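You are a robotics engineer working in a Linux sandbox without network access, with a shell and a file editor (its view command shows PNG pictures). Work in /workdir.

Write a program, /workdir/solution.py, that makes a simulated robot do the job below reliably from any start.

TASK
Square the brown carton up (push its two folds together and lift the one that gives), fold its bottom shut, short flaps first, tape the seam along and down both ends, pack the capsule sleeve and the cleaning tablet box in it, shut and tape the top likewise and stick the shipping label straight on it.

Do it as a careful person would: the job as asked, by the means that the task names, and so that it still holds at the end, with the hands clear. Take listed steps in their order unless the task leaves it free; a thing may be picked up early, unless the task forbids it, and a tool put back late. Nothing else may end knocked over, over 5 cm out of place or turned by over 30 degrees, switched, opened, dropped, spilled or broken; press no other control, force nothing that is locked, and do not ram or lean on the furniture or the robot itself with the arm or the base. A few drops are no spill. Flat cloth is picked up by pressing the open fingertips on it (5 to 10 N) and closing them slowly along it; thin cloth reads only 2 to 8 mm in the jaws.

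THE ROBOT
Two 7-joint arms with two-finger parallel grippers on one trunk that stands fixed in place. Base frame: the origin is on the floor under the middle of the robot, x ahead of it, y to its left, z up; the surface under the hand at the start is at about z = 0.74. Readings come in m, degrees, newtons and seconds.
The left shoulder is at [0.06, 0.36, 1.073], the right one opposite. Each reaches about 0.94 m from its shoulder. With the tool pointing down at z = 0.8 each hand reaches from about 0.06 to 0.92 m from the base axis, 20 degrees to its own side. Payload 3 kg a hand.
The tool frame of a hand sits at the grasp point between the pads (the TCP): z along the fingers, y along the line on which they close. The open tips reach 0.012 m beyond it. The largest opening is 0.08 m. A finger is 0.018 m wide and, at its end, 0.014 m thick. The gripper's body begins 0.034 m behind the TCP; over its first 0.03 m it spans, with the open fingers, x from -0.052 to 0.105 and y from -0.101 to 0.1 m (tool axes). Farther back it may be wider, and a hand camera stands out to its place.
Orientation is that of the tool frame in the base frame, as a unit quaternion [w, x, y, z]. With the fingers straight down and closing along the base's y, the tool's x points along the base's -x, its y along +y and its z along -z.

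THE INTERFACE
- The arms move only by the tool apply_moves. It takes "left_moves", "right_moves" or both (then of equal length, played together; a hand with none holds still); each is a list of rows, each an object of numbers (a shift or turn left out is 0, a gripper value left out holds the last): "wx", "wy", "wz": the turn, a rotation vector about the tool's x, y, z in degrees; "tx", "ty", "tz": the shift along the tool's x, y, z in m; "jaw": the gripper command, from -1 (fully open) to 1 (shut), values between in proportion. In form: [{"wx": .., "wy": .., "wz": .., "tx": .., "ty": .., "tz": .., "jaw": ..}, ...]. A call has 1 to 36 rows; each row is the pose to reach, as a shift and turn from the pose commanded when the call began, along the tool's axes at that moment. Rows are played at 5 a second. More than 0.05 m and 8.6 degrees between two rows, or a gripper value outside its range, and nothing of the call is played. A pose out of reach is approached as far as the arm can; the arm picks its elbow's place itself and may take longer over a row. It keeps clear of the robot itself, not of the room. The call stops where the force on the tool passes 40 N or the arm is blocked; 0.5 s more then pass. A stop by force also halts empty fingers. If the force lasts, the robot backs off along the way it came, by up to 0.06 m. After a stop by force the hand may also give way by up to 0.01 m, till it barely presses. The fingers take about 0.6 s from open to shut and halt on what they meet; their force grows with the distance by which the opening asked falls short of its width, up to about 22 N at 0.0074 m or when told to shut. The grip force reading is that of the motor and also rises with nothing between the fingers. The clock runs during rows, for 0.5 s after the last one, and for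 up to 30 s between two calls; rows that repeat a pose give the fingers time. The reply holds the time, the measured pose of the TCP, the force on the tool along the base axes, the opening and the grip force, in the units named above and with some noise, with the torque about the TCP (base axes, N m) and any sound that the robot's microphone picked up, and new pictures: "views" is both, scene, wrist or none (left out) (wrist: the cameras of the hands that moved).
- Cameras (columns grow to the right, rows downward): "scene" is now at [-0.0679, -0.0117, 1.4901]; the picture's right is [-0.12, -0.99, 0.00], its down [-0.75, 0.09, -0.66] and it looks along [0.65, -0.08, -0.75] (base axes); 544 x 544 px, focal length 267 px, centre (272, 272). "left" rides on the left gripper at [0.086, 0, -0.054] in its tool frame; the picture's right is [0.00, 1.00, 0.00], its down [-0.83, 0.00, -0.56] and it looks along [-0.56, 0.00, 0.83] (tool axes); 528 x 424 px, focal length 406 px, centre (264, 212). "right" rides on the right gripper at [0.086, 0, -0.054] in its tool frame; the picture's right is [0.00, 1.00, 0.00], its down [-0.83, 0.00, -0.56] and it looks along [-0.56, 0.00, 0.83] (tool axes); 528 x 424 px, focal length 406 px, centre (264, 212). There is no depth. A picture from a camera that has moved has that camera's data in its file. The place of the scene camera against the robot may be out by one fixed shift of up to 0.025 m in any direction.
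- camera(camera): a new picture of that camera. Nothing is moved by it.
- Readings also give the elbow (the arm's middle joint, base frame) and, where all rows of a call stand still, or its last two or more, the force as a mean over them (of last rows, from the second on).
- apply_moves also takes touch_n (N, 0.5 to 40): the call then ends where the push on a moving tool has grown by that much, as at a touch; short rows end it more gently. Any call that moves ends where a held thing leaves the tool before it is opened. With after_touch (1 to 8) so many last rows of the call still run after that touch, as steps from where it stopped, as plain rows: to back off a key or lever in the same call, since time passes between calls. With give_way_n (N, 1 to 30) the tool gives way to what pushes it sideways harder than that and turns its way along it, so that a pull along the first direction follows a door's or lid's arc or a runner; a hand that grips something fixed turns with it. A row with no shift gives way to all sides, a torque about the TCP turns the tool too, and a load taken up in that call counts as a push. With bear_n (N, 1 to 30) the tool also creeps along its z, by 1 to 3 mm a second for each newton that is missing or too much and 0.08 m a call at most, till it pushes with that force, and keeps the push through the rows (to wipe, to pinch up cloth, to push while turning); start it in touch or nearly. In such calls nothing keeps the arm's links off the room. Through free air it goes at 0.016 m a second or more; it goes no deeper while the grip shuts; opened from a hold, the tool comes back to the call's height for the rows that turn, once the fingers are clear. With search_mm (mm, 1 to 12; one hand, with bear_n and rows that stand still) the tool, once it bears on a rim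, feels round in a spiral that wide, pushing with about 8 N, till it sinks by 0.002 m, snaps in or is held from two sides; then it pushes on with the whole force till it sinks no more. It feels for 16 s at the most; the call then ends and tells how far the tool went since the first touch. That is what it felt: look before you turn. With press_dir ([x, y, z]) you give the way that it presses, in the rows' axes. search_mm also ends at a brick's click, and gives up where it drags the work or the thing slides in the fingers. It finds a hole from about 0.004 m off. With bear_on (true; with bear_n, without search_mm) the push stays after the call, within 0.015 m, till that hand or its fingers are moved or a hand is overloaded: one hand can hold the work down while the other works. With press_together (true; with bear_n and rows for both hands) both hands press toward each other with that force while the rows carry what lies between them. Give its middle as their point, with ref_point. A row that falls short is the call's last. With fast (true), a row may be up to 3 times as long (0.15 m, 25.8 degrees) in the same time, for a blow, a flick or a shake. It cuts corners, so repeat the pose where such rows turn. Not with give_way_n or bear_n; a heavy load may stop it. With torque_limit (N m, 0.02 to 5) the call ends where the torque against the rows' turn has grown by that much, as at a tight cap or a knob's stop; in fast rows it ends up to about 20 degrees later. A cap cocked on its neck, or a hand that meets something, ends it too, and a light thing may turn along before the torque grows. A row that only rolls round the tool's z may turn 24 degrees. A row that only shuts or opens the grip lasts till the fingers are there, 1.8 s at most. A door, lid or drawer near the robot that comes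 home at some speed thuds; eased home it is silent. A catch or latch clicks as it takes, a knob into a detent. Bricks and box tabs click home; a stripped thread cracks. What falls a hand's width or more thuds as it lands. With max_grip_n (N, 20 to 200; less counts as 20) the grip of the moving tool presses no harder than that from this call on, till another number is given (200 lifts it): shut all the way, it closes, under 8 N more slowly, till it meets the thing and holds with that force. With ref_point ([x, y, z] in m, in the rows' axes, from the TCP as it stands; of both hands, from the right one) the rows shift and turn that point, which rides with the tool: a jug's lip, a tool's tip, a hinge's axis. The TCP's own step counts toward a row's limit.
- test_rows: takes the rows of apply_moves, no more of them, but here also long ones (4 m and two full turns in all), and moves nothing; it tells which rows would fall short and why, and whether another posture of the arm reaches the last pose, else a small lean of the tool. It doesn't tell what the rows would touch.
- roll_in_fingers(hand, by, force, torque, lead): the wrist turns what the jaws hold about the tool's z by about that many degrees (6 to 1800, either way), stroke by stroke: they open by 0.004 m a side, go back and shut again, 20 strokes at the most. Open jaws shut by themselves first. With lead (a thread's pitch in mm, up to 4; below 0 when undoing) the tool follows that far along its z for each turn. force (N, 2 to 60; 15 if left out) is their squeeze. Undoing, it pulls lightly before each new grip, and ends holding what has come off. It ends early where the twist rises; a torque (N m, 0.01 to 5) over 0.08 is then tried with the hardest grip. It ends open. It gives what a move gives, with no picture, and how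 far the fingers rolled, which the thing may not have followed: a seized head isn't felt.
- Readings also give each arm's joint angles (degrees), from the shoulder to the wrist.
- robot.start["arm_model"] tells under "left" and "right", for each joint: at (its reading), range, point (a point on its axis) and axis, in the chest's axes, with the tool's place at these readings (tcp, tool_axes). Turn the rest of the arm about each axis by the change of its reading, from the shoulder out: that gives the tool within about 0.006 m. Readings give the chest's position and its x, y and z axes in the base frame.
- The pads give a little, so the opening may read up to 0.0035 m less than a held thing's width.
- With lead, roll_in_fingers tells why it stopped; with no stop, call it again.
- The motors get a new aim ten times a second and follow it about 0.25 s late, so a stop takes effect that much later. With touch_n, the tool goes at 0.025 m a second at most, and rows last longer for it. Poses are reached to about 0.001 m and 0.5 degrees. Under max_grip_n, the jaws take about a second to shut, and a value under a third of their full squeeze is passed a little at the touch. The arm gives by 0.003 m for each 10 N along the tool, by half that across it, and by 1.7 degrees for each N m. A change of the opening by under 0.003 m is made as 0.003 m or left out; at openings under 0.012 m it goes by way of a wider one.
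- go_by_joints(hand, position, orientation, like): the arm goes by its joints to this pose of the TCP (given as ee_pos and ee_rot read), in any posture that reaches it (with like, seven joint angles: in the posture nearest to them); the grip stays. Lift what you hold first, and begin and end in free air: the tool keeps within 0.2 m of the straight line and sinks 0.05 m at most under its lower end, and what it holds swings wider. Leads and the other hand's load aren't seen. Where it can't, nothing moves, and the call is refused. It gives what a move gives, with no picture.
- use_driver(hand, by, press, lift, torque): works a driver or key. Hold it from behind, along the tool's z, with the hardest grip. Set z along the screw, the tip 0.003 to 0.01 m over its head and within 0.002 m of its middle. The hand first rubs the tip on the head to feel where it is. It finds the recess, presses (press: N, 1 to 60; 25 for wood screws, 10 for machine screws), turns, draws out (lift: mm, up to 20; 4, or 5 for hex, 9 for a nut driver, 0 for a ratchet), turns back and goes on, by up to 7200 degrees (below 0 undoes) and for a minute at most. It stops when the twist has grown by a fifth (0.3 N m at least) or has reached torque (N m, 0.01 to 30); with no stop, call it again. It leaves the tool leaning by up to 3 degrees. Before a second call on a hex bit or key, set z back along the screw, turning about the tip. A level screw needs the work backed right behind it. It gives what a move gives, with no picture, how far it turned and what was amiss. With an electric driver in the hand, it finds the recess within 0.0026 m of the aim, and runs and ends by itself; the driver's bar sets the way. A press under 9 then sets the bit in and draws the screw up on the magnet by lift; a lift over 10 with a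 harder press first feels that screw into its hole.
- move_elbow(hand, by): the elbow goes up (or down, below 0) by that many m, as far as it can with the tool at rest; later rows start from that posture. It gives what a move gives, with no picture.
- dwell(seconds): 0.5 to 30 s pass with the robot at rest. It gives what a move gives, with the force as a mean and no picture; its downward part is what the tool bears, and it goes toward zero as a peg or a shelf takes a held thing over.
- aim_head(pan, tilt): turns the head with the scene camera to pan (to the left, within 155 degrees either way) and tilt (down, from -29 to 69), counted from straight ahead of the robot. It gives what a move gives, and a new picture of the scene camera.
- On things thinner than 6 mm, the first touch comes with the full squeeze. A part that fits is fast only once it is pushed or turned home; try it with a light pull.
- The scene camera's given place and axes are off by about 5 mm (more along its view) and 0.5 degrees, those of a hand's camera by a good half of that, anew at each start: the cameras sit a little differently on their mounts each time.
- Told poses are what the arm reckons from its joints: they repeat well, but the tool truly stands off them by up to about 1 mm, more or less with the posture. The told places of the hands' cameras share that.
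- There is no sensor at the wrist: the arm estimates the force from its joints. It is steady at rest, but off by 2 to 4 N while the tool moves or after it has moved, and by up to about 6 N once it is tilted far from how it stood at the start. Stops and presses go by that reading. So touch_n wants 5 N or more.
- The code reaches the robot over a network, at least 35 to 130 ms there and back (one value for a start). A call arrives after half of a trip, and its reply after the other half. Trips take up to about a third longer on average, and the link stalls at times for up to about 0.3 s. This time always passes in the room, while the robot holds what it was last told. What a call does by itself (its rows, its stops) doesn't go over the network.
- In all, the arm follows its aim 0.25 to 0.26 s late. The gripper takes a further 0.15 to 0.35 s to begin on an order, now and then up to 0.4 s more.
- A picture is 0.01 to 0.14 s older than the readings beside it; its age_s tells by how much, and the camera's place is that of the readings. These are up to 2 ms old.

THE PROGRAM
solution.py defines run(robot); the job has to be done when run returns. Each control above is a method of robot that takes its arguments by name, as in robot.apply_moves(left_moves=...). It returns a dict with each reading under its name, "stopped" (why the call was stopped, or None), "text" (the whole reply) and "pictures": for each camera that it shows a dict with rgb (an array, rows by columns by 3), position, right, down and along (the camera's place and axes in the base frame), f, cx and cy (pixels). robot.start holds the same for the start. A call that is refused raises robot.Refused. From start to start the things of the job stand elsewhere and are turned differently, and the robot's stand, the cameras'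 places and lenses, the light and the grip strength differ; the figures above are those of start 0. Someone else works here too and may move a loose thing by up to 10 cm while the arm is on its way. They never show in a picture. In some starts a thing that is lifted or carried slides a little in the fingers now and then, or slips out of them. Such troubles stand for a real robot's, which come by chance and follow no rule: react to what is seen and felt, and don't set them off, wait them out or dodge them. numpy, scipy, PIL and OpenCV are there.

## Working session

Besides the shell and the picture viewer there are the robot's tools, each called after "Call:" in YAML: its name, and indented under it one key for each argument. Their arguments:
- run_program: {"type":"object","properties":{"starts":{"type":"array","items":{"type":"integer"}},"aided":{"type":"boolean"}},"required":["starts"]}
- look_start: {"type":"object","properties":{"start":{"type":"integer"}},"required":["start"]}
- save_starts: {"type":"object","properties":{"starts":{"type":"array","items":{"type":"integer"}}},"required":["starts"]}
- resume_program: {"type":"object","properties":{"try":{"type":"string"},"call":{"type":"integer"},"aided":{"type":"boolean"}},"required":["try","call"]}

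Start 0 reads:
time_s: 0.0
left_ee_pos: [0.48, 0.0691, 1.0195]
left_ee_rot: [0.0, 0.0, 1.0, 0.0]
left_contact_force: [0.0, 0.0, 0.0]
left_ft_torque: [0.0, 0.0, 0.0]
left_finger_gap: 0.08
left_finger_force: 0.0
left_joint angles: [29.0, -2.8, 5.6, 129.9, 0.4, 52.9, 34.5]
left_elbow: [0.1138, 0.3211, 1.393]
right_ee_pos: [0.5974, -0.3409, 0.9998]
right_ee_rot: [0.0, 0.001, 1.0, 0.0]
right_contact_force: [0.0, 0.0, 0.0]
right_ft_torque: [0.0, 0.0, 0.0]
right_finger_gap: 0.08
right_finger_force: 0.0
right_joint angles: [2.3, 3.1, -0.3, 125.9, 0.0, 51.1, 2.1]
right_elbow: [0.159, -0.356, 1.3839]
chest position: [0.0, 0.0001, 1.0729]
chest axes: [[1.0, 0.0004, 0.0], [-0.0004, 1.0, 0.0], [0.0, 0.0, 1.0]]
head pan, tilt: [-7.0, 48.9]
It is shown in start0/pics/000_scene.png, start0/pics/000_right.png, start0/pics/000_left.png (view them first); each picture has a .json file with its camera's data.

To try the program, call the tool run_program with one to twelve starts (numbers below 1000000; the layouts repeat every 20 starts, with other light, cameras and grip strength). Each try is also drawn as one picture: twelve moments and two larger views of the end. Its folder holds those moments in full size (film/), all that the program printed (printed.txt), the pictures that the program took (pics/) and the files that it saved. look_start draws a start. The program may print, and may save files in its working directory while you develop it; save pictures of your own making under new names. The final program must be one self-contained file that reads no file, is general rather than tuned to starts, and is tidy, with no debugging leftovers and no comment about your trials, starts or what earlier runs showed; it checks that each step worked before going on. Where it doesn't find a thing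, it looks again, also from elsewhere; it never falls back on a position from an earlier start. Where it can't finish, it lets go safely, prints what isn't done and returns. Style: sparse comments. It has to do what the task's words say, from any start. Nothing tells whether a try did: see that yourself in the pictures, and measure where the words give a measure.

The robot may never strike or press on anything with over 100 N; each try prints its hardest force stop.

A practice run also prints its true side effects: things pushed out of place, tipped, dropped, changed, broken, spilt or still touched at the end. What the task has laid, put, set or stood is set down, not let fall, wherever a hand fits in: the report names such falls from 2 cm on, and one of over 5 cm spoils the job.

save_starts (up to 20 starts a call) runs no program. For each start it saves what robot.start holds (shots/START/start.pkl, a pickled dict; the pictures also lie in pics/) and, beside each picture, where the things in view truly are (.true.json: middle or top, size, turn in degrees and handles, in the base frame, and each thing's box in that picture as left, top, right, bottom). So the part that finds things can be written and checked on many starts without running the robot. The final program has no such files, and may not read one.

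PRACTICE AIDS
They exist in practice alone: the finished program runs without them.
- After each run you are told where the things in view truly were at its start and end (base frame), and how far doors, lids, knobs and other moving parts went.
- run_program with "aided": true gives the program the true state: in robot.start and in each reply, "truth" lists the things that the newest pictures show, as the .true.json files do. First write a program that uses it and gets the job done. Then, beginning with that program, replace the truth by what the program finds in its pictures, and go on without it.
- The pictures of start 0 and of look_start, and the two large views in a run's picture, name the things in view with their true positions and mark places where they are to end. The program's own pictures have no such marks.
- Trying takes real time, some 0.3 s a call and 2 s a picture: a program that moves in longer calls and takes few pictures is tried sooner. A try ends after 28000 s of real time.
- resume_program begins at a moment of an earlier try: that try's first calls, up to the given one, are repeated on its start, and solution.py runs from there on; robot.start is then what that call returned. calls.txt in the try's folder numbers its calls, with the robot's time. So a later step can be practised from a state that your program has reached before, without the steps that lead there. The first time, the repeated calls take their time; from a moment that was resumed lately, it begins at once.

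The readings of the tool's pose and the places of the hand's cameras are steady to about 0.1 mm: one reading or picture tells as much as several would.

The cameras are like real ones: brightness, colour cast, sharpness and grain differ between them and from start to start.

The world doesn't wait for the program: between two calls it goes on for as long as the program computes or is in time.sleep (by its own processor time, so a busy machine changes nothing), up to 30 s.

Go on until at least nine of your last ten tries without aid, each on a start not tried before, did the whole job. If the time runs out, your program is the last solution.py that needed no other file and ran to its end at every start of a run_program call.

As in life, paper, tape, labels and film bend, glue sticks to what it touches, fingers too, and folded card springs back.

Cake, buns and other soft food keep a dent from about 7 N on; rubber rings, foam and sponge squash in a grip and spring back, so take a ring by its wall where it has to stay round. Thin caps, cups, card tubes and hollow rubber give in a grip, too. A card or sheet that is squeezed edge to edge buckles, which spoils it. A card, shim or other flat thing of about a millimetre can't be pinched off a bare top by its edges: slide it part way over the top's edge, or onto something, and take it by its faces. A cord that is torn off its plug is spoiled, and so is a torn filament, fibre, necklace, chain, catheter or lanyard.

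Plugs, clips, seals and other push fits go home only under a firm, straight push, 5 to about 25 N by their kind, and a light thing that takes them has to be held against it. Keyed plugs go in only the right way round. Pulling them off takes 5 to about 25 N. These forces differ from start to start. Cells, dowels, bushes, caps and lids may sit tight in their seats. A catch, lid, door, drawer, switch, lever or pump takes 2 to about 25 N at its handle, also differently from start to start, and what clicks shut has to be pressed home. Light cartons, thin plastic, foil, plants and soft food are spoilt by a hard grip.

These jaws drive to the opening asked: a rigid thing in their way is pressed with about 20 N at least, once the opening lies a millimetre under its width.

```bash
cd /workdir && ls -laR . | head -50 && cat start0/pics/*.json && nproc && free -g && python3 -c "import sys; print(sys.version)"
```

```text
.:
total 16
drwxr-xr-x  4 agent agent 4096 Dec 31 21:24 .
drwxr-xr-x 22 root  root  4096 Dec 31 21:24 ..
drwxr-xr-x  2 agent agent 4096 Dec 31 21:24 pics
drwxr-xr-x  3 agent agent 4096 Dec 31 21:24 start0

./pics:
total 8
drwxr-xr-x 2 agent agent 4096 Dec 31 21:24 .
drwxr-xr-x 4 agent agent 4096 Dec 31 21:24 ..

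./start0:
total 12
drwxr-xr-x 3 agent agent 4096 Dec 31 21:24 .
drwxr-xr-x 4 agent agent 4096 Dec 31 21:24 ..
drwxr-xr-x 2 agent agent 4096 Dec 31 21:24 pics

./start0/pics:
total 1120
drwxr-xr-x 2 agent agent   4096 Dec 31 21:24 .
drwxr-xr-x 3 agent agent   4096 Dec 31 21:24 ..
-rw-r--r-- 1 agent agent    195 Jan  1  1970 000_left.json
-rw-r--r-- 1 agent agent 339536 Jan  1  1970 000_left.png
-rw-r--r-- 1 agent agent    192 Jan  1  1970 000_right.json
-rw-r--r-- 1 agent agent 304715 Jan  1  1970 000_right.png
-rw-r--r-- 1 agent agent    201 Jan  1  1970 000_scene.json
-rw-r--r-- 1 agent agent 477528 Jan  1  1970 000_scene.png
{"position": [0.3932, 0.0687, 1.0742], "right": [-0.0018, 1.0, 0.0006], "down": [0.8261, 0.0011, 0.5636], "along": [0.5636, 0.0015, -0.8261], "f": 405.7, "cx": 264.0, "cy": 212.0, "age_s": 0.021}{"position": [0.512, -0.3418, 1.0544], "right": [0.0006, 1.0, 0.0004], "down": [0.8264, -0.0008, 0.5632], "along": [0.5632, 0.0, -0.8264], "f": 405.7, "cx": 264.0, "cy": 212.0, "age_s": 0.037}{"position": [-0.0679, -0.0117, 1.4901], "right": [-0.1206, -0.9927, 0.0], "down": [-0.7482, 0.0909, -0.6572], "along": [0.6524, -0.0793, -0.7537], "f": 266.8, "cx": 272.0, "cy": 272.0, "age_s": 0.041}2
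               total        used        free      shared  buff/cache   available
Mem:               3           0           3           0           0           3
Swap:              0           0           0
3.13.15 (main, Aug  5 2026, 12:25:43) [GCC 15.3.0]
```

View /workdir/start0/pics/000_scene.png

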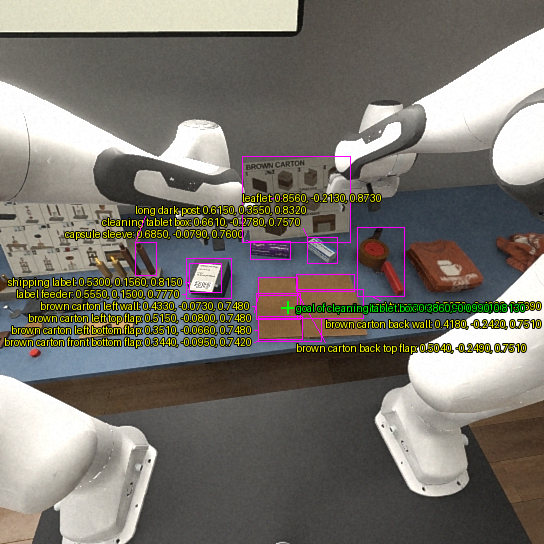

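View /workdir/start0/pics/000_right.png

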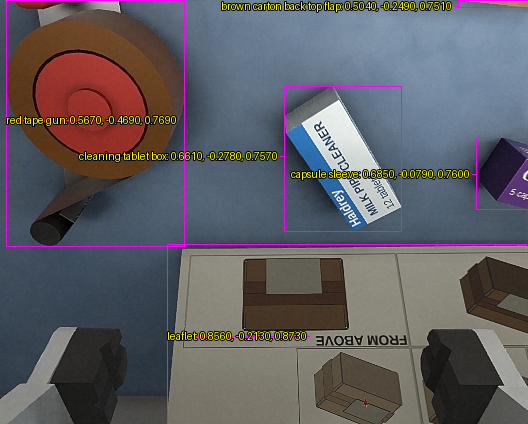

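View /workdir/start0/pics/000_left.png

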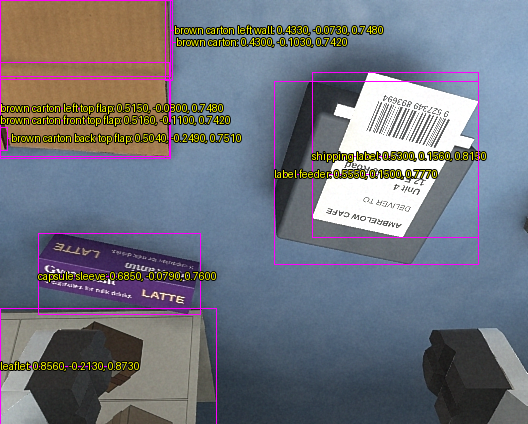

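Call:
save_starts:
  starts: [0,1,2,3,4,5,6,7,8,9,10,11,12,13,14,15,16,17,18,19]

```text
shots/0: start.pkl, pics/000_scene.true.json, pics/000_right.true.json, pics/000_left.true.json
shots/1: start.pkl, pics/000_scene.true.json, pics/000_right.true.json, pics/000_left.true.json
shots/2: start.pkl, pics/000_scene.true.json, pics/000_right.true.json, pics/000_left.true.json
shots/3: start.pkl, pics/000_scene.true.json, pics/000_right.true.json, pics/000_left.true.json
shots/4: start.pkl, pics/000_scene.true.json, pics/000_right.true.json, pics/000_left.true.json
shots/5: start.pkl, pics/000_scene.true.json, pics/000_right.true.json, pics/000_left.true.json
shots/6: start.pkl, pics/000_scene.true.json, pics/000_right.true.json, pics/000_left.true.json
shots/7: start.pkl, pics/000_scene.true.json, pics/000_right.true.json, pics/000_left.true.json
shots/8: start.pkl, pics/000_scene.true.json, pics/000_right.true.json, pics/000_left.true.json
shots/9: start.pkl, pics/000_scene.true.json, pics/000_right.true.json, pics/000_left.true.json
shots/10: start.pkl, pics/000_scene.true.json, pics/000_right.true.json, pics/000_left.true.json
shots/11: start.pkl, pics/000_scene.true.json, pics/000_right.true.json, pics/000_left.true.json
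shots/12: start.pkl, pics/000_scene.true.json, pics/000_right.true.json, pics/000_left.true.json
shots/13: start.pkl, pics/000_scene.true.json, pics/000_right.true.json, pics/000_left.true.json
shots/14: start.pkl, pics/000_scene.true.json, pics/000_right.true.json, pics/000_left.true.json
shots/15: start.pkl, pics/000_scene.true.json, pics/000_right.true.json, pics/000_left.true.json
shots/16: start.pkl, pics/000_scene.true.json, pics/000_right.true.json, pics/000_left.true.json
shots/17: start.pkl, pics/000_scene.true.json, pics/000_right.true.json, pics/000_left.true.json
shots/18: start.pkl, pics/000_scene.true.json, pics/000_right.true.json, pics/000_left.true.json
shots/19: start.pkl, pics/000_scene.true.json, pics/000_right.true.json, pics/000_left.true.json
```

```bash
cd /workdir && ls shots/0 shots/0/pics && python3 -c "
import json
d=json.load(open('shots/0/pics/000_scene.true.json'))
print(type(d))
for t in (d if isinstance(d,list) else d.items()): print(t)
"
python3 -c "
import pickle
s=pickle.load(open('/workdir/shots/0/start.pkl','rb'))
for k,v in s.items():
    if k=='pictures':
        for c,p in v.items(): print(c,{a:(b.shape if hasattr(b,'shape') and a=='rgb' else b) for a,b in p.items()})
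    else: print(k,':',v)
"
```

```text
shots/0:
pics
start.pkl

shots/0/pics:
000_left.json
000_left.png
000_left.true.json
000_right.json
000_right.png
000_right.true.json
000_scene.json
000_scene.png
000_scene.true.json
<class 'dict'>
('time_s', 0.0)
('things', [{'name': 'brown carton', 'centre': [0.43, -0.103, 0.742], 'size': [0.2, 0.101, 0.004], 'yaw': -95.0, 'tilt': 0, 'foot_top_z': [0.74, 0.743]}, {'name': 'capsule sleeve', 'centre': [0.685, -0.079, 0.76], 'size': [0.15, 0.04, 0.04], 'yaw': 74.0, 'tilt': 0, 'foot_top_z': [0.74, 0.78], 'box': [250, 241, 290, 259]}, {'name': 'brown carton inside', 'top': [0.386, -0.099, 0.813], 'size': [0.188, 0.128], 'yaw': -95.0}, {'name': 'cleaning tablet box', 'centre': [0.661, -0.278, 0.757], 'size': [0.11, 0.045, 0.035], 'yaw': -146.0, 'tilt': 0, 'foot_top_z': [0.74, 0.775], 'box': [307, 237, 337, 263]}, {'name': 'shipping label', 'centre': [0.53, 0.156, 0.815], 'size': [0.076, 0.114, 0.0], 'yaw': -104.0, 'tilt': 0, 'foot_top_z': [0.814, 0.816], 'box': [189, 263, 221, 292]}, {'name': 'red tape gun', 'centre': [0.567, -0.469, 0.769], 'size': [0.307, 0.125, 0.058], 'yaw': -1.0, 'tilt': 0, 'foot_top_z': [0.74, 0.798], 'handles': [[0.473, -0.484, 0.769]], 'box': [357, 227, 404, 296]}, {'name': 'label feeder', 'centre': [0.555, 0.15, 0.777], 'size': [0.12, 0.118, 0.075], 'yaw': -104.0, 'tilt': 0, 'foot_top_z': [0.74, 0.815], 'box': [186, 258, 231, 298]}, {'name': 'brown carton back top flap', 'centre': [0.504, -0.249, 0.751], 'handles': [[0.531, -0.252, 0.751]], 'moves': 'turns', 'axis': [0.09, 1.0, 0.0], 'pivot': [0.469, -0.246, 0.751], 'now': 0.0, 'shut_open': [90.0, 0.0], 'box': [296, 274, 354, 291]}, {'name': 'brown carton left wall', 'centre': [0.433, -0.073, 0.748], 'moves': 'turns', 'axis': [-1.0, 0.09, 0.0], 'pivot': [0.427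, -0.142, 0.749], 'now': 2.0, 'shut_open': [90.0, 0.0], 'box': [256, 293, 300, 319]}, {'name': 'brown carton left top flap', 'centre': [0.515, -0.08, 0.748], 'handles': [[0.542, -0.082, 0.748]], 'moves': 'turns', 'axis': [0.09, 1.0, -0.03], 'pivot': [0.479, -0.077, 0.748], 'now': 0.0, 'shut_open': [90.0, 0.0], 'box': [258, 277, 297, 295]}, {'name': 'brown carton back wall', 'centre': [0.418, -0.242, 0.751], 'moves': 'turns', 'axis': [-1.0, 0.09, 0.0], 'pivot': [0.41, -0.342, 0.749], 'now': 178.0, 'shut_open': [90.0, 0.0], 'box': [297, 289, 363, 318]}, {'name': 'brown carton left bottom flap', 'centre': [0.351, -0.066, 0.748], 'handles': [[0.322, -0.085, 0.749]], 'moves': 'turns', 'axis': [-0.09, -1.0, 0.03], 'pivot': [0.386, -0.069, 0.748], 'now': 0.0, 'shut_open': [90.0, 0.0], 'box': [258, 316, 302, 339]}, {'name': 'brown carton front top flap', 'centre': [0.516, -0.11, 0.742], 'handles': [[0.543, -0.112, 0.742]], 'moves': 'turns', 'axis': [-0.09, -1.0, 0.0], 'pivot': [0.481, -0.107, 0.742], 'now': 0.0, 'shut_open': [90.0, 0.0]}, {'name': 'leaflet', 'centre': [0.856, -0.213, 0.873], 'size': [0.42, 0.193, 0.265], 'yaw': -89.0, 'tilt': 0, 'foot_top_z': [0.74, 1.005], 'box': [242, 156, 350, 242]}, {'name': 'brown carton front bottom flap', 'centre': [0.344, -0.095, 0.742], 'handles': [[0.32, -0.061, 0.742]], 'moves': 'turns', 'axis': [0.09, 1.0, 0.0], 'pivot': [0.38, -0.098, 0.742], 'now': 0.0, 'shut_open': [90.0, 0.0], 'box': [258, 318, 321, 341]}, {'name': 'long dark post', 'centre': [0.615, 0.355, 0.832], 'size': [0.018, 0.018, 0.168], 'yaw': -90.0, 'tilt': 0, 'foot_top_z': [0.748, 0.916], 'box': [135, 242, 156, 275]}])
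stopped : None
text : time_s: 0.0
left_ee_pos: [0.48, 0.0691, 1.0195]
left_ee_rot: [0.0, 0.0, 1.0, 0.0]
left_contact_force: [0.0, 0.0, 0.0]
left_ft_torque: [0.0, 0.0, 0.0]
left_finger_gap: 0.08
left_finger_force: 0.0
left_joint angles: [29.0, -2.8, 5.6, 129.9, 0.4, 52.9, 34.5]
left_elbow: [0.1138, 0.3211, 1.393]
right_ee_pos: [0.5974, -0.3409, 0.9998]
right_ee_rot: [0.0, 0.001, 1.0, 0.0]
right_contact_force: [0.0, 0.0, 0.0]
right_ft_torque: [0.0, 0.0, 0.0]
right_finger_gap: 0.08
right_finger_force: 0.0
right_joint angles: [2.3, 3.1, -0.3, 125.9, 0.0, 51.1, 2.1]
right_elbow: [0.159, -0.356, 1.3839]
chest position: [0.0, 0.0001, 1.0729]
chest axes: [[1.0, 0.0004, 0.0], [-0.0004, 1.0, 0.0], [0.0, 0.0, 1.0]]
head pan, tilt: [-7.0, 48.9]
time_s : 0.0
left_ee_pos : [0.48, 0.0691, 1.0195]
left_ee_rot : [0.0, 0.0, 1.0, 0.0]
left_contact_force : [0.0, 0.0, 0.0]
left_ft_torque : [0.0, 0.0, 0.0]
left_finger_gap : 0.08
left_finger_force : 0.0
left_joint angles : [29.0, -2.8, 5.6, 129.9, 0.4, 52.9, 34.5]
left_elbow : [0.1138, 0.3211, 1.393]
right_ee_pos : [0.5974, -0.3409, 0.9998]
right_ee_rot : [0.0, 0.001, 1.0, 0.0]
right_contact_force : [0.0, 0.0, 0.0]
right_ft_torque : [0.0, 0.0, 0.0]
right_finger_gap : 0.08
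right_finger_force : 0.0
right_joint angles : [2.3, 3.1, -0.3, 125.9, 0.0, 51.1, 2.1]
right_elbow : [0.159, -0.356, 1.3839]
chest position : [0.0, 0.0001, 1.0729]
chest axes : [[1.0, 0.0004, 0.0], [-0.0004, 1.0, 0.0], [0.0, 0.0, 1.0]]
head pan, tilt : [-7.0, 48.9]
scene {'position': array([-0.0679, -0.0117,  1.4901]), 'right': array([-0.1206, -0.9927,  0.    ]), 'down': array([-0.7482,  0.0909, -0.6572]), 'along': array([ 0.6524, -0.0793, -0.7537]), 'f': 266.8, 'cx': 272.0, 'cy': 272.0, 'age_s': 0.041, 'rgb': (544, 544, 3)}
right {'position': array([ 0.512 , -0.3418,  1.0544]), 'right': array([6.e-04, 1.e+00, 4.e-04]), 'down': array([ 8.264e-01, -8.000e-04,  5.632e-01]), 'along': array([ 0.5632,  0.    , -0.8264]), 'f': 405.7, 'cx': 264.0, 'cy': 212.0, 'age_s': 0.037, 'rgb': (424, 528, 3)}
left {'position': array([0.3932, 0.0687, 1.0742]), 'right': array([-1.8e-03,  1.0e+00,  6.0e-04]), 'down': array([0.8261, 0.0011, 0.5636]), 'along': array([ 0.5636,  0.0015, -0.8261]), 'f': 405.7, 'cx': 264.0, 'cy': 212.0, 'age_s': 0.021, 'rgb': (424, 528, 3)}
arm_model : {'left': {'at': [29.04, -2.77, 5.62, 129.9, 0.35, 52.86, 34.46], 'range': [[-164.0, 164.0], [-99.0, 99.0], [-164.0, 164.0], [6.0, 174.0], [-164.0, 164.0], [-33.0, 179.0], [-209.0, 119.0]], 'point': [[0.06, 0.36, 0.0], [0.06, 0.36, 0.0], [0.0467, 0.3674, 0.3156], [0.1144, 0.3205, 0.3196], [0.4076, 0.1188, 0.1535], [0.4076, 0.1188, 0.1535], [0.4802, 0.069, 0.0464]], 'axis': [[0.0, 0.0, -1.0], [0.4854, 0.8743, 0.0], [0.0422, -0.0234, -0.9988], [0.5686, 0.8226, 0.0047], [-0.6573, 0.4509, 0.6039], [0.5656, 0.8247, -0.0002], [0.0002, 0.0, 1.0]], 'slides': [False, False, False, False, False, False, False], 'tcp': [0.4802, 0.069, -0.0536], 'tool_axes': [[-1.0, -0.0004, 0.0002], [-0.0004, 1.0, 0.0], [-0.0002, 0.0, -1.0]]}, 'right':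 {'at': [2.33, 3.05, -0.31, 125.91, -0.02, 51.08, 2.12], 'range': [[-164.0, 164.0], [-99.0, 99.0], [-164.0, 164.0], [6.0, 174.0], [-164.0, 164.0], [-33.0, 179.0], [-209.0, 119.0]], 'point': [[0.06, -0.36, 0.0], [0.06, -0.36, 0.0], [0.0768, -0.3593, 0.3156], [0.1592, -0.3564, 0.3112], [0.5094, -0.3441, 0.1339], [0.5094, -0.3441, 0.1339], [0.5973, -0.3411, 0.0268]], 'axis': [[0.0, 0.0, 1.0], [-0.0407, 0.9992, 0.0], [0.0532, 0.0022, 0.9986], [-0.0352, 0.9994, -0.0003], [0.7771, 0.0272, -0.6288], [-0.0354, 0.9994, -0.0006], [-0.0006, -0.0006, -1.0]], 'slides': [False, False, False, False, False, False, False], 'tcp': [0.5972, -0.3411, -0.0732], 'tool_axes': [[-1.0, 0.0016, 0.0006], [0.0016, 1.0, -0.0006], [-0.0006, -0.0006, -1.0]]}}
```

```bash
cd /workdir && python3 -c "
from PIL import Image
ims=[Image.open(f'shots/{i}/pics/000_scene.png').crop((60,130,500,400)) for i in range(20)]
W,H=ims[0].size
for k in range(2):
    m=Image.new('RGB',(W*3,H*4))
    for j,im in enumerate(ims[k*10:k*10+10]): m.paste(im,((j%3)*W,(j//3)*H))
    m.save(f'pics/m{k}.png')
"
python3 -c "
import json,pickle
for i in range(20):
    T={}
    for c in ['scene','left','right']:
        for t in json.load(open(f'/workdir/shots/{i}/pics/000_{c}.true.json'))['things']: T[t['name']]=t
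    s=pickle.load(open(f'/workdir/shots/{i}/start.pkl','rb'))
    print('---',i, s['left_ee_pos'],s['right_ee_pos'],s['head pan, tilt'],s['chest position'])
    for n,t in T.items():
        if 'flap' in n or 'wall' in n: continue
        print('   ',n,t.get('centre',t.get('top')),t.get('size'),t.get('yaw'),t.get('handles',''))
"
```

```text
--- 0 [0.48, 0.0691, 1.0195] [0.5974, -0.3409, 0.9998] [-7.0, 48.9] [0.0, 0.0001, 1.0729]
    brown carton [0.43, -0.103, 0.742] [0.2, 0.101, 0.004] -95.0 
    capsule sleeve [0.685, -0.079, 0.76] [0.15, 0.04, 0.04] 74.0 
    brown carton inside [0.386, -0.099, 0.813] [0.188, 0.128] -95.0 
    cleaning tablet box [0.661, -0.278, 0.757] [0.11, 0.045, 0.035] -146.0 
    shipping label [0.53, 0.156, 0.815] [0.076, 0.114, 0.0] -104.0 
    red tape gun [0.567, -0.469, 0.769] [0.307, 0.125, 0.058] -1.0 [[0.473, -0.484, 0.769]]
    label feeder [0.555, 0.15, 0.777] [0.12, 0.118, 0.075] -104.0 
    leaflet [0.856, -0.213, 0.873] [0.42, 0.193, 0.265] -89.0 
    long dark post [0.615, 0.355, 0.832] [0.018, 0.018, 0.168] -90.0 
--- 1 [0.5289, 0.3014, 1.0181] [0.6239, -0.1074, 1.0451] [5.5, 61.0] [-0.0001, -0.0001, 1.073]
    capsule sleeve [0.601, 0.11, 0.76] [0.15, 0.04, 0.04] -64.0 
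    brown carton inside [0.351, 0.055, 0.813] [0.188, 0.128] -68.0 
    cleaning tablet box [0.61, -0.183, 0.757] [0.11, 0.045, 0.035] -57.0 
    shipping label [0.474, 0.31, 0.815] [0.076, 0.114, 0.0] -96.0 
    label feeder [0.5, 0.307, 0.777] [0.12, 0.118, 0.075] -96.0 
    long dark post [0.565, 0.505, 0.832] [0.018, 0.018, 0.168] -90.0 
    leaflet [0.801, -0.139, 0.873] [0.42, 0.193, 0.265] -97.0 
    brass thumb nut [0.485, 0.515, 0.75] [0.022, 0.022, 0.021] -90.0 
    short pale post [0.565, 0.555, 0.818] [0.018, 0.018, 0.101] -90.0 
    post rack [0.565, 0.53, 0.758] [0.2, 0.05, 0.037] -90.0 
--- 2 [0.4853, 0.0041, 1.0552] [0.5018, -0.4003, 0.9918] [1.9, 57.4] [-0.0, -0.0001, 1.0729]
    capsule sleeve [0.585, -0.047, 0.76] [0.15, 0.04, 0.04] -64.0 
    brown carton inside [0.354, -0.203, 0.813] [0.188, 0.128] -83.0 
    cleaning tablet box [0.607, -0.3, 0.757] [0.11, 0.045, 0.035] 63.0 
    shipping label [0.427, 0.176, 0.815] [0.076, 0.114, 0.0] -120.0 
    red tape gun [0.455, -0.5, 0.769] [0.307, 0.125, 0.058] -1.0 [[0.361, -0.516, 0.769]]
    label feeder [0.449, 0.163, 0.777] [0.12, 0.118, 0.075] -120.0 
    long dark post [0.565, 0.305, 0.832] [0.018, 0.018, 0.168] -90.0 
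    folded orange t-shirt [0.471, -0.735, 0.791] [0.189, 0.229, 0.021] -90.0 
--- 3 [0.527, 0.2506, 1.0245] [0.6174, -0.1838, 1.0578] [-2.4, 45.4] [0.0, 0.0001, 1.0729]
    brown carton [0.47, 0.075, 0.742] [0.2, 0.101, 0.004] -117.0 
    capsule sleeve [0.656, 0.066, 0.76] [0.15, 0.04, 0.04] 103.0 
    brown carton inside [0.43, 0.095, 0.813] [0.188, 0.128] -117.0 
    cleaning tablet box [0.574, -0.223, 0.757] [0.11, 0.045, 0.035] -79.0 
    shipping label [0.632, 0.252, 0.815] [0.076, 0.114, 0.0] -71.0 
    label feeder [0.657, 0.261, 0.777] [0.12, 0.118, 0.075] -71.0 
    long dark post [0.615, 0.505, 0.832] [0.018, 0.018, 0.168] -90.0 
    leaflet [0.825, -0.147, 0.873] [0.42, 0.193, 0.265] -86.0 
    brass thumb nut [0.535, 0.46, 0.75] [0.022, 0.022, 0.021] -90.0 
--- 4 [0.5995, 0.2745, 0.9872] [0.5141, -0.2139, 1.0801] [-1.0, 56.5] [0.0001, -0.0001, 1.073]
    capsule sleeve [0.433, 0.242, 0.76] [0.15, 0.04, 0.04] 18.0 
    brown carton inside [0.365, -0.022, 0.813] [0.188, 0.128] -75.0 
    cleaning tablet box [0.658, -0.224, 0.757] [0.11, 0.045, 0.035] -37.0 
    shipping label [0.601, 0.171, 0.815] [0.076, 0.114, 0.0] -115.0 
    long dark post [0.615, 0.505, 0.832] [0.018, 0.018, 0.168] -90.0 
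    label feeder [0.624, 0.16, 0.777] [0.12, 0.118, 0.075] -115.0 
    brass thumb nut [0.535, 0.515, 0.75] [0.022, 0.022, 0.021] -90.0 
    short pale post [0.615, 0.555, 0.818] [0.018, 0.018, 0.101] -90.0 
    post rack [0.615, 0.53, 0.758] [0.2, 0.05, 0.037] -90.0 
    red tape gun [0.567, -0.374, 0.769] [0.307, 0.125, 0.058] -3.0 [[0.472, -0.387, 0.769]]
--- 5 [0.6436, 0.2165, 1.0674] [0.4895, -0.3415, 0.9873] [-1.7, 49.9] [-0.0001, -0.0001, 1.0732]
    capsule sleeve [0.49, 0.011, 0.76] [0.15, 0.04, 0.04] -178.0 
    brown carton inside [0.38, -0.151, 0.813] [0.188, 0.128] -84.0 
    cleaning tablet box [0.643, -0.125, 0.757] [0.11, 0.045, 0.035] -69.0 
    shipping label [0.685, 0.177, 0.815] [0.076, 0.114, 0.0] -102.0 
    red tape gun [0.494, -0.471, 0.769] [0.307, 0.125, 0.058] 2.0 [[0.402, -0.492, 0.769]]
    long dark post [0.615, 0.405, 0.832] [0.018, 0.018, 0.168] -90.0 
    label feeder [0.711, 0.171, 0.777] [0.12, 0.118, 0.075] -102.0 
    short pale post [0.615, 0.455, 0.818] [0.018, 0.018, 0.101] -90.0 
--- 6 [0.5153, 0.1523, 1.0684] [0.4968, -0.2439, 1.0267] [1.2, 57.2] [-0.0, -0.0002, 1.073]
    brown carton [0.398, -0.096, 0.742] [0.2, 0.101, 0.004] -105.0 
    capsule sleeve [0.608, -0.056, 0.76] [0.15, 0.04, 0.04] 70.0 
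    brown carton inside [0.355, -0.084, 0.813] [0.188, 0.128] -105.0 
    cleaning tablet box [0.575, -0.263, 0.757] [0.11, 0.045, 0.035] -141.0 
    shipping label [0.416, 0.271, 0.815] [0.076, 0.114, 0.0] -129.0 
    label feeder [0.437, 0.255, 0.777] [0.12, 0.118, 0.075] -129.0 
    red tape gun [0.584, -0.427, 0.769] [0.307, 0.125, 0.058] 0.0 [[0.491, -0.443, 0.769]]
    long dark post [0.565, 0.405, 0.832] [0.018, 0.018, 0.168] -90.0 
--- 7 [0.516, 0.2058, 0.9942] [0.5385, -0.3556, 0.9891] [6.7, 58.9] [0.0003, -0.0001, 1.0731]
    capsule sleeve [0.584, 0.012, 0.76] [0.15, 0.04, 0.04] -70.0 
    brown carton inside [0.341, -0.098, 0.813] [0.188, 0.128] -79.0 
    cleaning tablet box [0.628, -0.201, 0.757] [0.11, 0.045, 0.035] -69.0 
    shipping label [0.424, 0.202, 0.815] [0.076, 0.114, 0.0] -102.0 
    label feeder [0.449, 0.197, 0.777] [0.12, 0.118, 0.075] -102.0 
    red tape gun [0.443, -0.42, 0.769] [0.307, 0.125, 0.058] 5.0 [[0.351, -0.444, 0.769]]
    long dark post [0.565, 0.455, 0.832] [0.018, 0.018, 0.168] -90.0 
    brass thumb nut [0.485, 0.41, 0.75] [0.022, 0.022, 0.021] -90.0 
    folded orange t-shirt [0.472, -0.635, 0.791] [0.189, 0.229, 0.021] -90.0 
    short pale post [0.565, 0.505, 0.818] [0.018, 0.018, 0.101] -90.0 
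--- 8 [0.581, 0.3075, 1.0297] [0.659, -0.1683, 1.0438] [10.3, 59.8] [0.0001, 0.0, 1.0731]
    capsule sleeve [0.59, 0.075, 0.76] [0.15, 0.04, 0.04] 122.0 
    brown carton inside [0.362, 0.036, 0.813] [0.188, 0.128] -99.0 
    cleaning tablet box [0.684, -0.082, 0.757] [0.11, 0.045, 0.035] 78.0 
    shipping label [0.585, 0.302, 0.815] [0.076, 0.114, 0.0] -95.0 
    label feeder [0.611, 0.3, 0.777] [0.12, 0.118, 0.075] -95.0 
    long dark post [0.615, 0.555, 0.832] [0.018, 0.018, 0.168] -90.0 
    red tape gun [0.546, -0.328, 0.769] [0.307, 0.125, 0.058] 4.0 [[0.454, -0.352, 0.769]]
    brass thumb nut [0.535, 0.565, 0.75] [0.022, 0.022, 0.021] -90.0 
    short pale post [0.615, 0.605, 0.818] [0.018, 0.018, 0.101] -90.0 
    post rack [0.615, 0.58, 0.758] [0.2, 0.05, 0.037] -90.0 
    leaflet [0.866, 0.085, 0.873] [0.42, 0.193, 0.265] -97.0 
--- 9 [0.5732, 0.1941, 1.0341] [0.6263, -0.2561, 1.023] [-0.4, 54.2] [0.0, -0.0001, 1.073]
    capsule sleeve [0.553, -0.036, 0.76] [0.15, 0.04, 0.04] -96.0 
    brown carton inside [0.35, -0.05, 0.813] [0.188, 0.128] -90.0 
    cleaning tablet box [0.594, -0.161, 0.757] [0.11, 0.045, 0.035] -174.0 
    shipping label [0.545, 0.21, 0.815] [0.076, 0.114, 0.0] -90.0 
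    label feeder [0.571, 0.21, 0.777] [0.12, 0.118, 0.075] -90.0 
    leaflet [0.769, -0.12, 0.873] [0.42, 0.193, 0.265] -90.0 
    long dark post [0.565, 0.455, 0.832] [0.018, 0.018, 0.168] -90.0 
    red tape gun [0.459, -0.426, 0.769] [0.307, 0.125, 0.058] 10.0 [[0.37, -0.459, 0.769]]
    short pale post [0.565, 0.505, 0.818] [0.018, 0.018, 0.101] -90.0 
    post rack [0.565, 0.48, 0.758] [0.2, 0.05, 0.037] -90.0 
    brass thumb nut [0.485, 0.465, 0.75] [0.022, 0.022, 0.021] -90.0 
--- 10 [0.5714, 0.2264, 1.0838] [0.594, -0.2814, 1.0209] [-5.7, 43.8] [-0.0001, -0.0, 1.073]
    capsule sleeve [0.54, 0.107, 0.76] [0.15, 0.04, 0.04] -180.0 
    brown carton inside [0.4, -0.05, 0.813] [0.188, 0.128] -90.0 
    cleaning tablet box [0.628, -0.133, 0.757] [0.11, 0.045, 0.035] -94.0 
    shipping label [0.595, 0.21, 0.815] [0.076, 0.114, 0.0] -90.0 
    red tape gun [0.509, -0.426, 0.769] [0.307, 0.125, 0.058] 10.0 [[0.42, -0.459, 0.769]]
    label feeder [0.621, 0.21, 0.777] [0.12, 0.118, 0.075] -90.0 
    long dark post [0.615, 0.455, 0.832] [0.018, 0.018, 0.168] -90.0 
    leaflet [0.819, -0.12, 0.873] [0.42, 0.193, 0.265] -90.0 
    brass thumb nut [0.535, 0.41, 0.75] [0.022, 0.022, 0.021] -90.0 
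    short pale post [0.615, 0.505, 0.818] [0.018, 0.018, 0.101] -90.0 
--- 11 [0.6312, 0.1793, 1.0369] [0.5981, -0.257, 1.0025] [3.5, 55.0] [0.0001, 0.0, 1.073]
    capsule sleeve [0.482, 0.165, 0.76] [0.15, 0.04, 0.04] -106.0 
    brown carton inside [0.4, -0.1, 0.813] [0.188, 0.128] -90.0 
    cleaning tablet box [0.633, -0.168, 0.757] [0.11, 0.045, 0.035] 64.0 
    shipping label [0.595, 0.16, 0.815] [0.076, 0.114, 0.0] -90.0 
    label feeder [0.621, 0.16, 0.777] [0.12, 0.118, 0.075] -90.0 
    long dark post [0.615, 0.405, 0.832] [0.018, 0.018, 0.168] -90.0 
    leaflet [0.819, -0.17, 0.873] [0.42, 0.193, 0.265] -90.0 
    red tape gun [0.509, -0.476, 0.769] [0.307, 0.125, 0.058] 10.0 [[0.42, -0.509, 0.769]]
    short pale post [0.615, 0.455, 0.818] [0.018, 0.018, 0.101] -90.0 
--- 12 [0.5898, 0.2534, 1.0405] [0.4887, -0.2449, 1.0775] [-8.8, 49.5] [0.0001, -0.0001, 1.0729]
    capsule sleeve [0.693, -0.049, 0.76] [0.15, 0.04, 0.04] -76.0 
    brown carton inside [0.447, 0.013, 0.813] [0.188, 0.128] -80.0 
    cleaning tablet box [0.695, -0.269, 0.757] [0.11, 0.045, 0.035] 94.0 
    shipping label [0.661, 0.229, 0.815] [0.076, 0.114, 0.0] -123.0 
    long dark post [0.665, 0.455, 0.832] [0.018, 0.018, 0.168] -90.0 
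    label feeder [0.683, 0.214, 0.777] [0.12, 0.118, 0.075] -123.0 
    brass thumb nut [0.585, 0.465, 0.75] [0.022, 0.022, 0.021] -90.0 
    short pale post [0.665, 0.505, 0.818] [0.018, 0.018, 0.101] -90.0 
    post rack [0.665, 0.48, 0.758] [0.2, 0.05, 0.037] -90.0 
--- 13 [0.4976, 0.175, 1.0221] [0.5541, -0.2687, 1.0219] [3.0, 55.0] [-0.0, 0.0, 1.0727]
    brown carton [0.391, -0.045, 0.742] [0.2, 0.101, 0.004] -100.0 
    capsule sleeve [0.613, -0.055, 0.76] [0.15, 0.04, 0.04] -119.0 
    brown carton inside [0.347, -0.037, 0.813] [0.188, 0.128] -100.0 
    cleaning tablet box [0.622, -0.233, 0.757] [0.11, 0.045, 0.035] -96.0 
    shipping label [0.516, 0.185, 0.815] [0.076, 0.114, 0.0] -80.0 
    label feeder [0.542, 0.19, 0.777] [0.12, 0.118, 0.075] -80.0 
    long dark post [0.565, 0.405, 0.832] [0.018, 0.018, 0.168] -90.0 
    red tape gun [0.429, -0.45, 0.769] [0.307, 0.125, 0.058] 16.0 [[0.344, -0.492, 0.769]]
    brass thumb nut [0.485, 0.36, 0.75] [0.022, 0.022, 0.021] -90.0 
    short pale post [0.565, 0.455, 0.818] [0.018, 0.018, 0.101] -90.0 
--- 14 [0.6399, 0.2666, 1.0005] [0.5269, -0.2301, 1.0661] [-0.6, 39.2] [0.0, 0.0001, 1.0729]
    capsule sleeve [0.65, -0.02, 0.76] [0.15, 0.04, 0.04] -87.0 
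    brown carton inside [0.4, -0.05, 0.813] [0.188, 0.128] -90.0 
    cleaning tablet box [0.61, -0.207, 0.757] [0.11, 0.045, 0.035] 77.0 
    shipping label [0.595, 0.21, 0.815] [0.076, 0.114, 0.0] -90.0 
    long dark post [0.615, 0.455, 0.832] [0.018, 0.018, 0.168] -90.0 
    label feeder [0.621, 0.21, 0.777] [0.12, 0.118, 0.075] -90.0 
    short pale post [0.615, 0.555, 0.818] [0.018, 0.018, 0.101] -90.0 
    post rack [0.615, 0.48, 0.758] [0.2, 0.05, 0.037] -90.0 
    red tape gun [0.509, -0.426, 0.769] [0.307, 0.125, 0.058] 10.0 [[0.42, -0.459, 0.769]]
--- 15 [0.5584, 0.1179, 1.0061] [0.5164, -0.2698, 1.0735] [-5.8, 56.8] [0.0, -0.0, 1.073]
    capsule sleeve [0.592, -0.025, 0.76] [0.15, 0.04, 0.04] -98.0 
    brown carton inside [0.351, -0.081, 0.813] [0.188, 0.128] -100.0 
    cleaning tablet box [0.608, -0.246, 0.757] [0.11, 0.045, 0.035] 132.0 
    shipping label [0.494, 0.165, 0.815] [0.076, 0.114, 0.0] -65.0 
    label feeder [0.518, 0.176, 0.777] [0.12, 0.118, 0.075] -65.0 
    long dark post [0.565, 0.455, 0.832] [0.018, 0.018, 0.168] -90.0 
    red tape gun [0.436, -0.408, 0.769] [0.307, 0.125, 0.058] 2.0 [[0.343, -0.428, 0.769]]
    leaflet [0.79, -0.16, 0.873] [0.42, 0.193, 0.265] -87.0 
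    brass thumb nut [0.485, 0.41, 0.75] [0.022, 0.022, 0.021] -90.0 
--- 16 [0.604, 0.2934, 0.9832] [0.5435, -0.1501, 1.0054] [-0.6, 57.5] [0.0002, -0.0, 1.0729]
    capsule sleeve [0.713, 0.102, 0.76] [0.15, 0.04, 0.04] 95.0 
    brown carton inside [0.461, 0.026, 0.813] [0.188, 0.128] -110.0 
    cleaning tablet box [0.661, -0.162, 0.757] [0.11, 0.045, 0.035] -107.0 
    shipping label [0.593, 0.273, 0.815] [0.076, 0.114, 0.0] -94.0 
    label feeder [0.619, 0.272, 0.777] [0.12, 0.118, 0.075] -94.0 
    long dark post [0.665, 0.505, 0.832] [0.018, 0.018, 0.168] -90.0 
    brass thumb nut [0.585, 0.46, 0.75] [0.022, 0.022, 0.021] -90.0 
    red tape gun [0.551, -0.324, 0.769] [0.307, 0.125, 0.058] -9.0 [[0.456, -0.327, 0.769]]
    short pale post [0.665, 0.555, 0.818] [0.018, 0.018, 0.101] -90.0 
--- 17 [0.4818, 0.2689, 1.0128] [0.6433, -0.2509, 1.0289] [10.8, 42.4] [0.0001, 0.0001, 1.0729]
    capsule sleeve [0.513, 0.145, 0.76] [0.15, 0.04, 0.04] -5.0 
    brown carton inside [0.38, -0.058, 0.813] [0.188, 0.128] -89.0 
    cleaning tablet box [0.627, -0.128, 0.757] [0.11, 0.045, 0.035] -57.0 
    shipping label [0.696, 0.254, 0.815] [0.076, 0.114, 0.0] -62.0 
    long dark post [0.615, 0.505, 0.832] [0.018, 0.018, 0.168] -90.0 
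    red tape gun [0.583, -0.387, 0.769] [0.307, 0.125, 0.058] -3.0 [[0.489, -0.399, 0.769]]
    leaflet [0.807, -0.064, 0.873] [0.42, 0.193, 0.265] -95.0 
    brass thumb nut [0.535, 0.46, 0.75] [0.022, 0.022, 0.021] -90.0 
    label feeder [0.719, 0.267, 0.777] [0.12, 0.118, 0.075] -62.0 
    short pale post [0.615, 0.555, 0.818] [0.018, 0.018, 0.101] -90.0 
    post rack [0.615, 0.53, 0.758] [0.2, 0.05, 0.037] -90.0 
--- 18 [0.59, 0.1162, 0.9776] [0.5111, -0.2393, 0.9896] [-11.8, 42.8] [0.0002, 0.0, 1.0729]
    capsule sleeve [0.475, 0.128, 0.76] [0.15, 0.04, 0.04] 164.0 
    brown carton inside [0.435, -0.134, 0.813] [0.188, 0.128] -84.0 
    cleaning tablet box [0.711, -0.261, 0.757] [0.11, 0.045, 0.035] 133.0 
    shipping label [0.664, 0.19, 0.815] [0.076, 0.114, 0.0] -90.0 
    label feeder [0.69, 0.19, 0.777] [0.12, 0.118, 0.075] -90.0 
    long dark post [0.665, 0.405, 0.832] [0.018, 0.018, 0.168] -90.0 
    brass thumb nut [0.585, 0.36, 0.75] [0.022, 0.022, 0.021] -90.0 
--- 19 [0.5321, 0.2438, 0.9951] [0.6087, -0.2185, 1.0352] [7.8, 48.2] [0.0, -0.0002, 1.073]
    brown carton [0.487, 0.054, 0.742] [0.2, 0.101, 0.004] -67.0 
    capsule sleeve [0.706, 0.147, 0.76] [0.15, 0.04, 0.04] -70.0 
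    brown carton inside [0.446, 0.037, 0.813] [0.188, 0.128] -67.0 
    cleaning tablet box [0.697, -0.166, 0.757] [0.11, 0.045, 0.035] 49.0 
    shipping label [0.539, 0.261, 0.815] [0.076, 0.114, 0.0] -57.0 
    label feeder [0.561, 0.275, 0.777] [0.12, 0.118, 0.075] -57.0 
    red tape gun [0.576, -0.333, 0.769] [0.307, 0.125, 0.058] 3.0 [[0.483, -0.355, 0.769]]
    long dark post [0.665, 0.505, 0.832] [0.018, 0.018, 0.168] -90.0 
```

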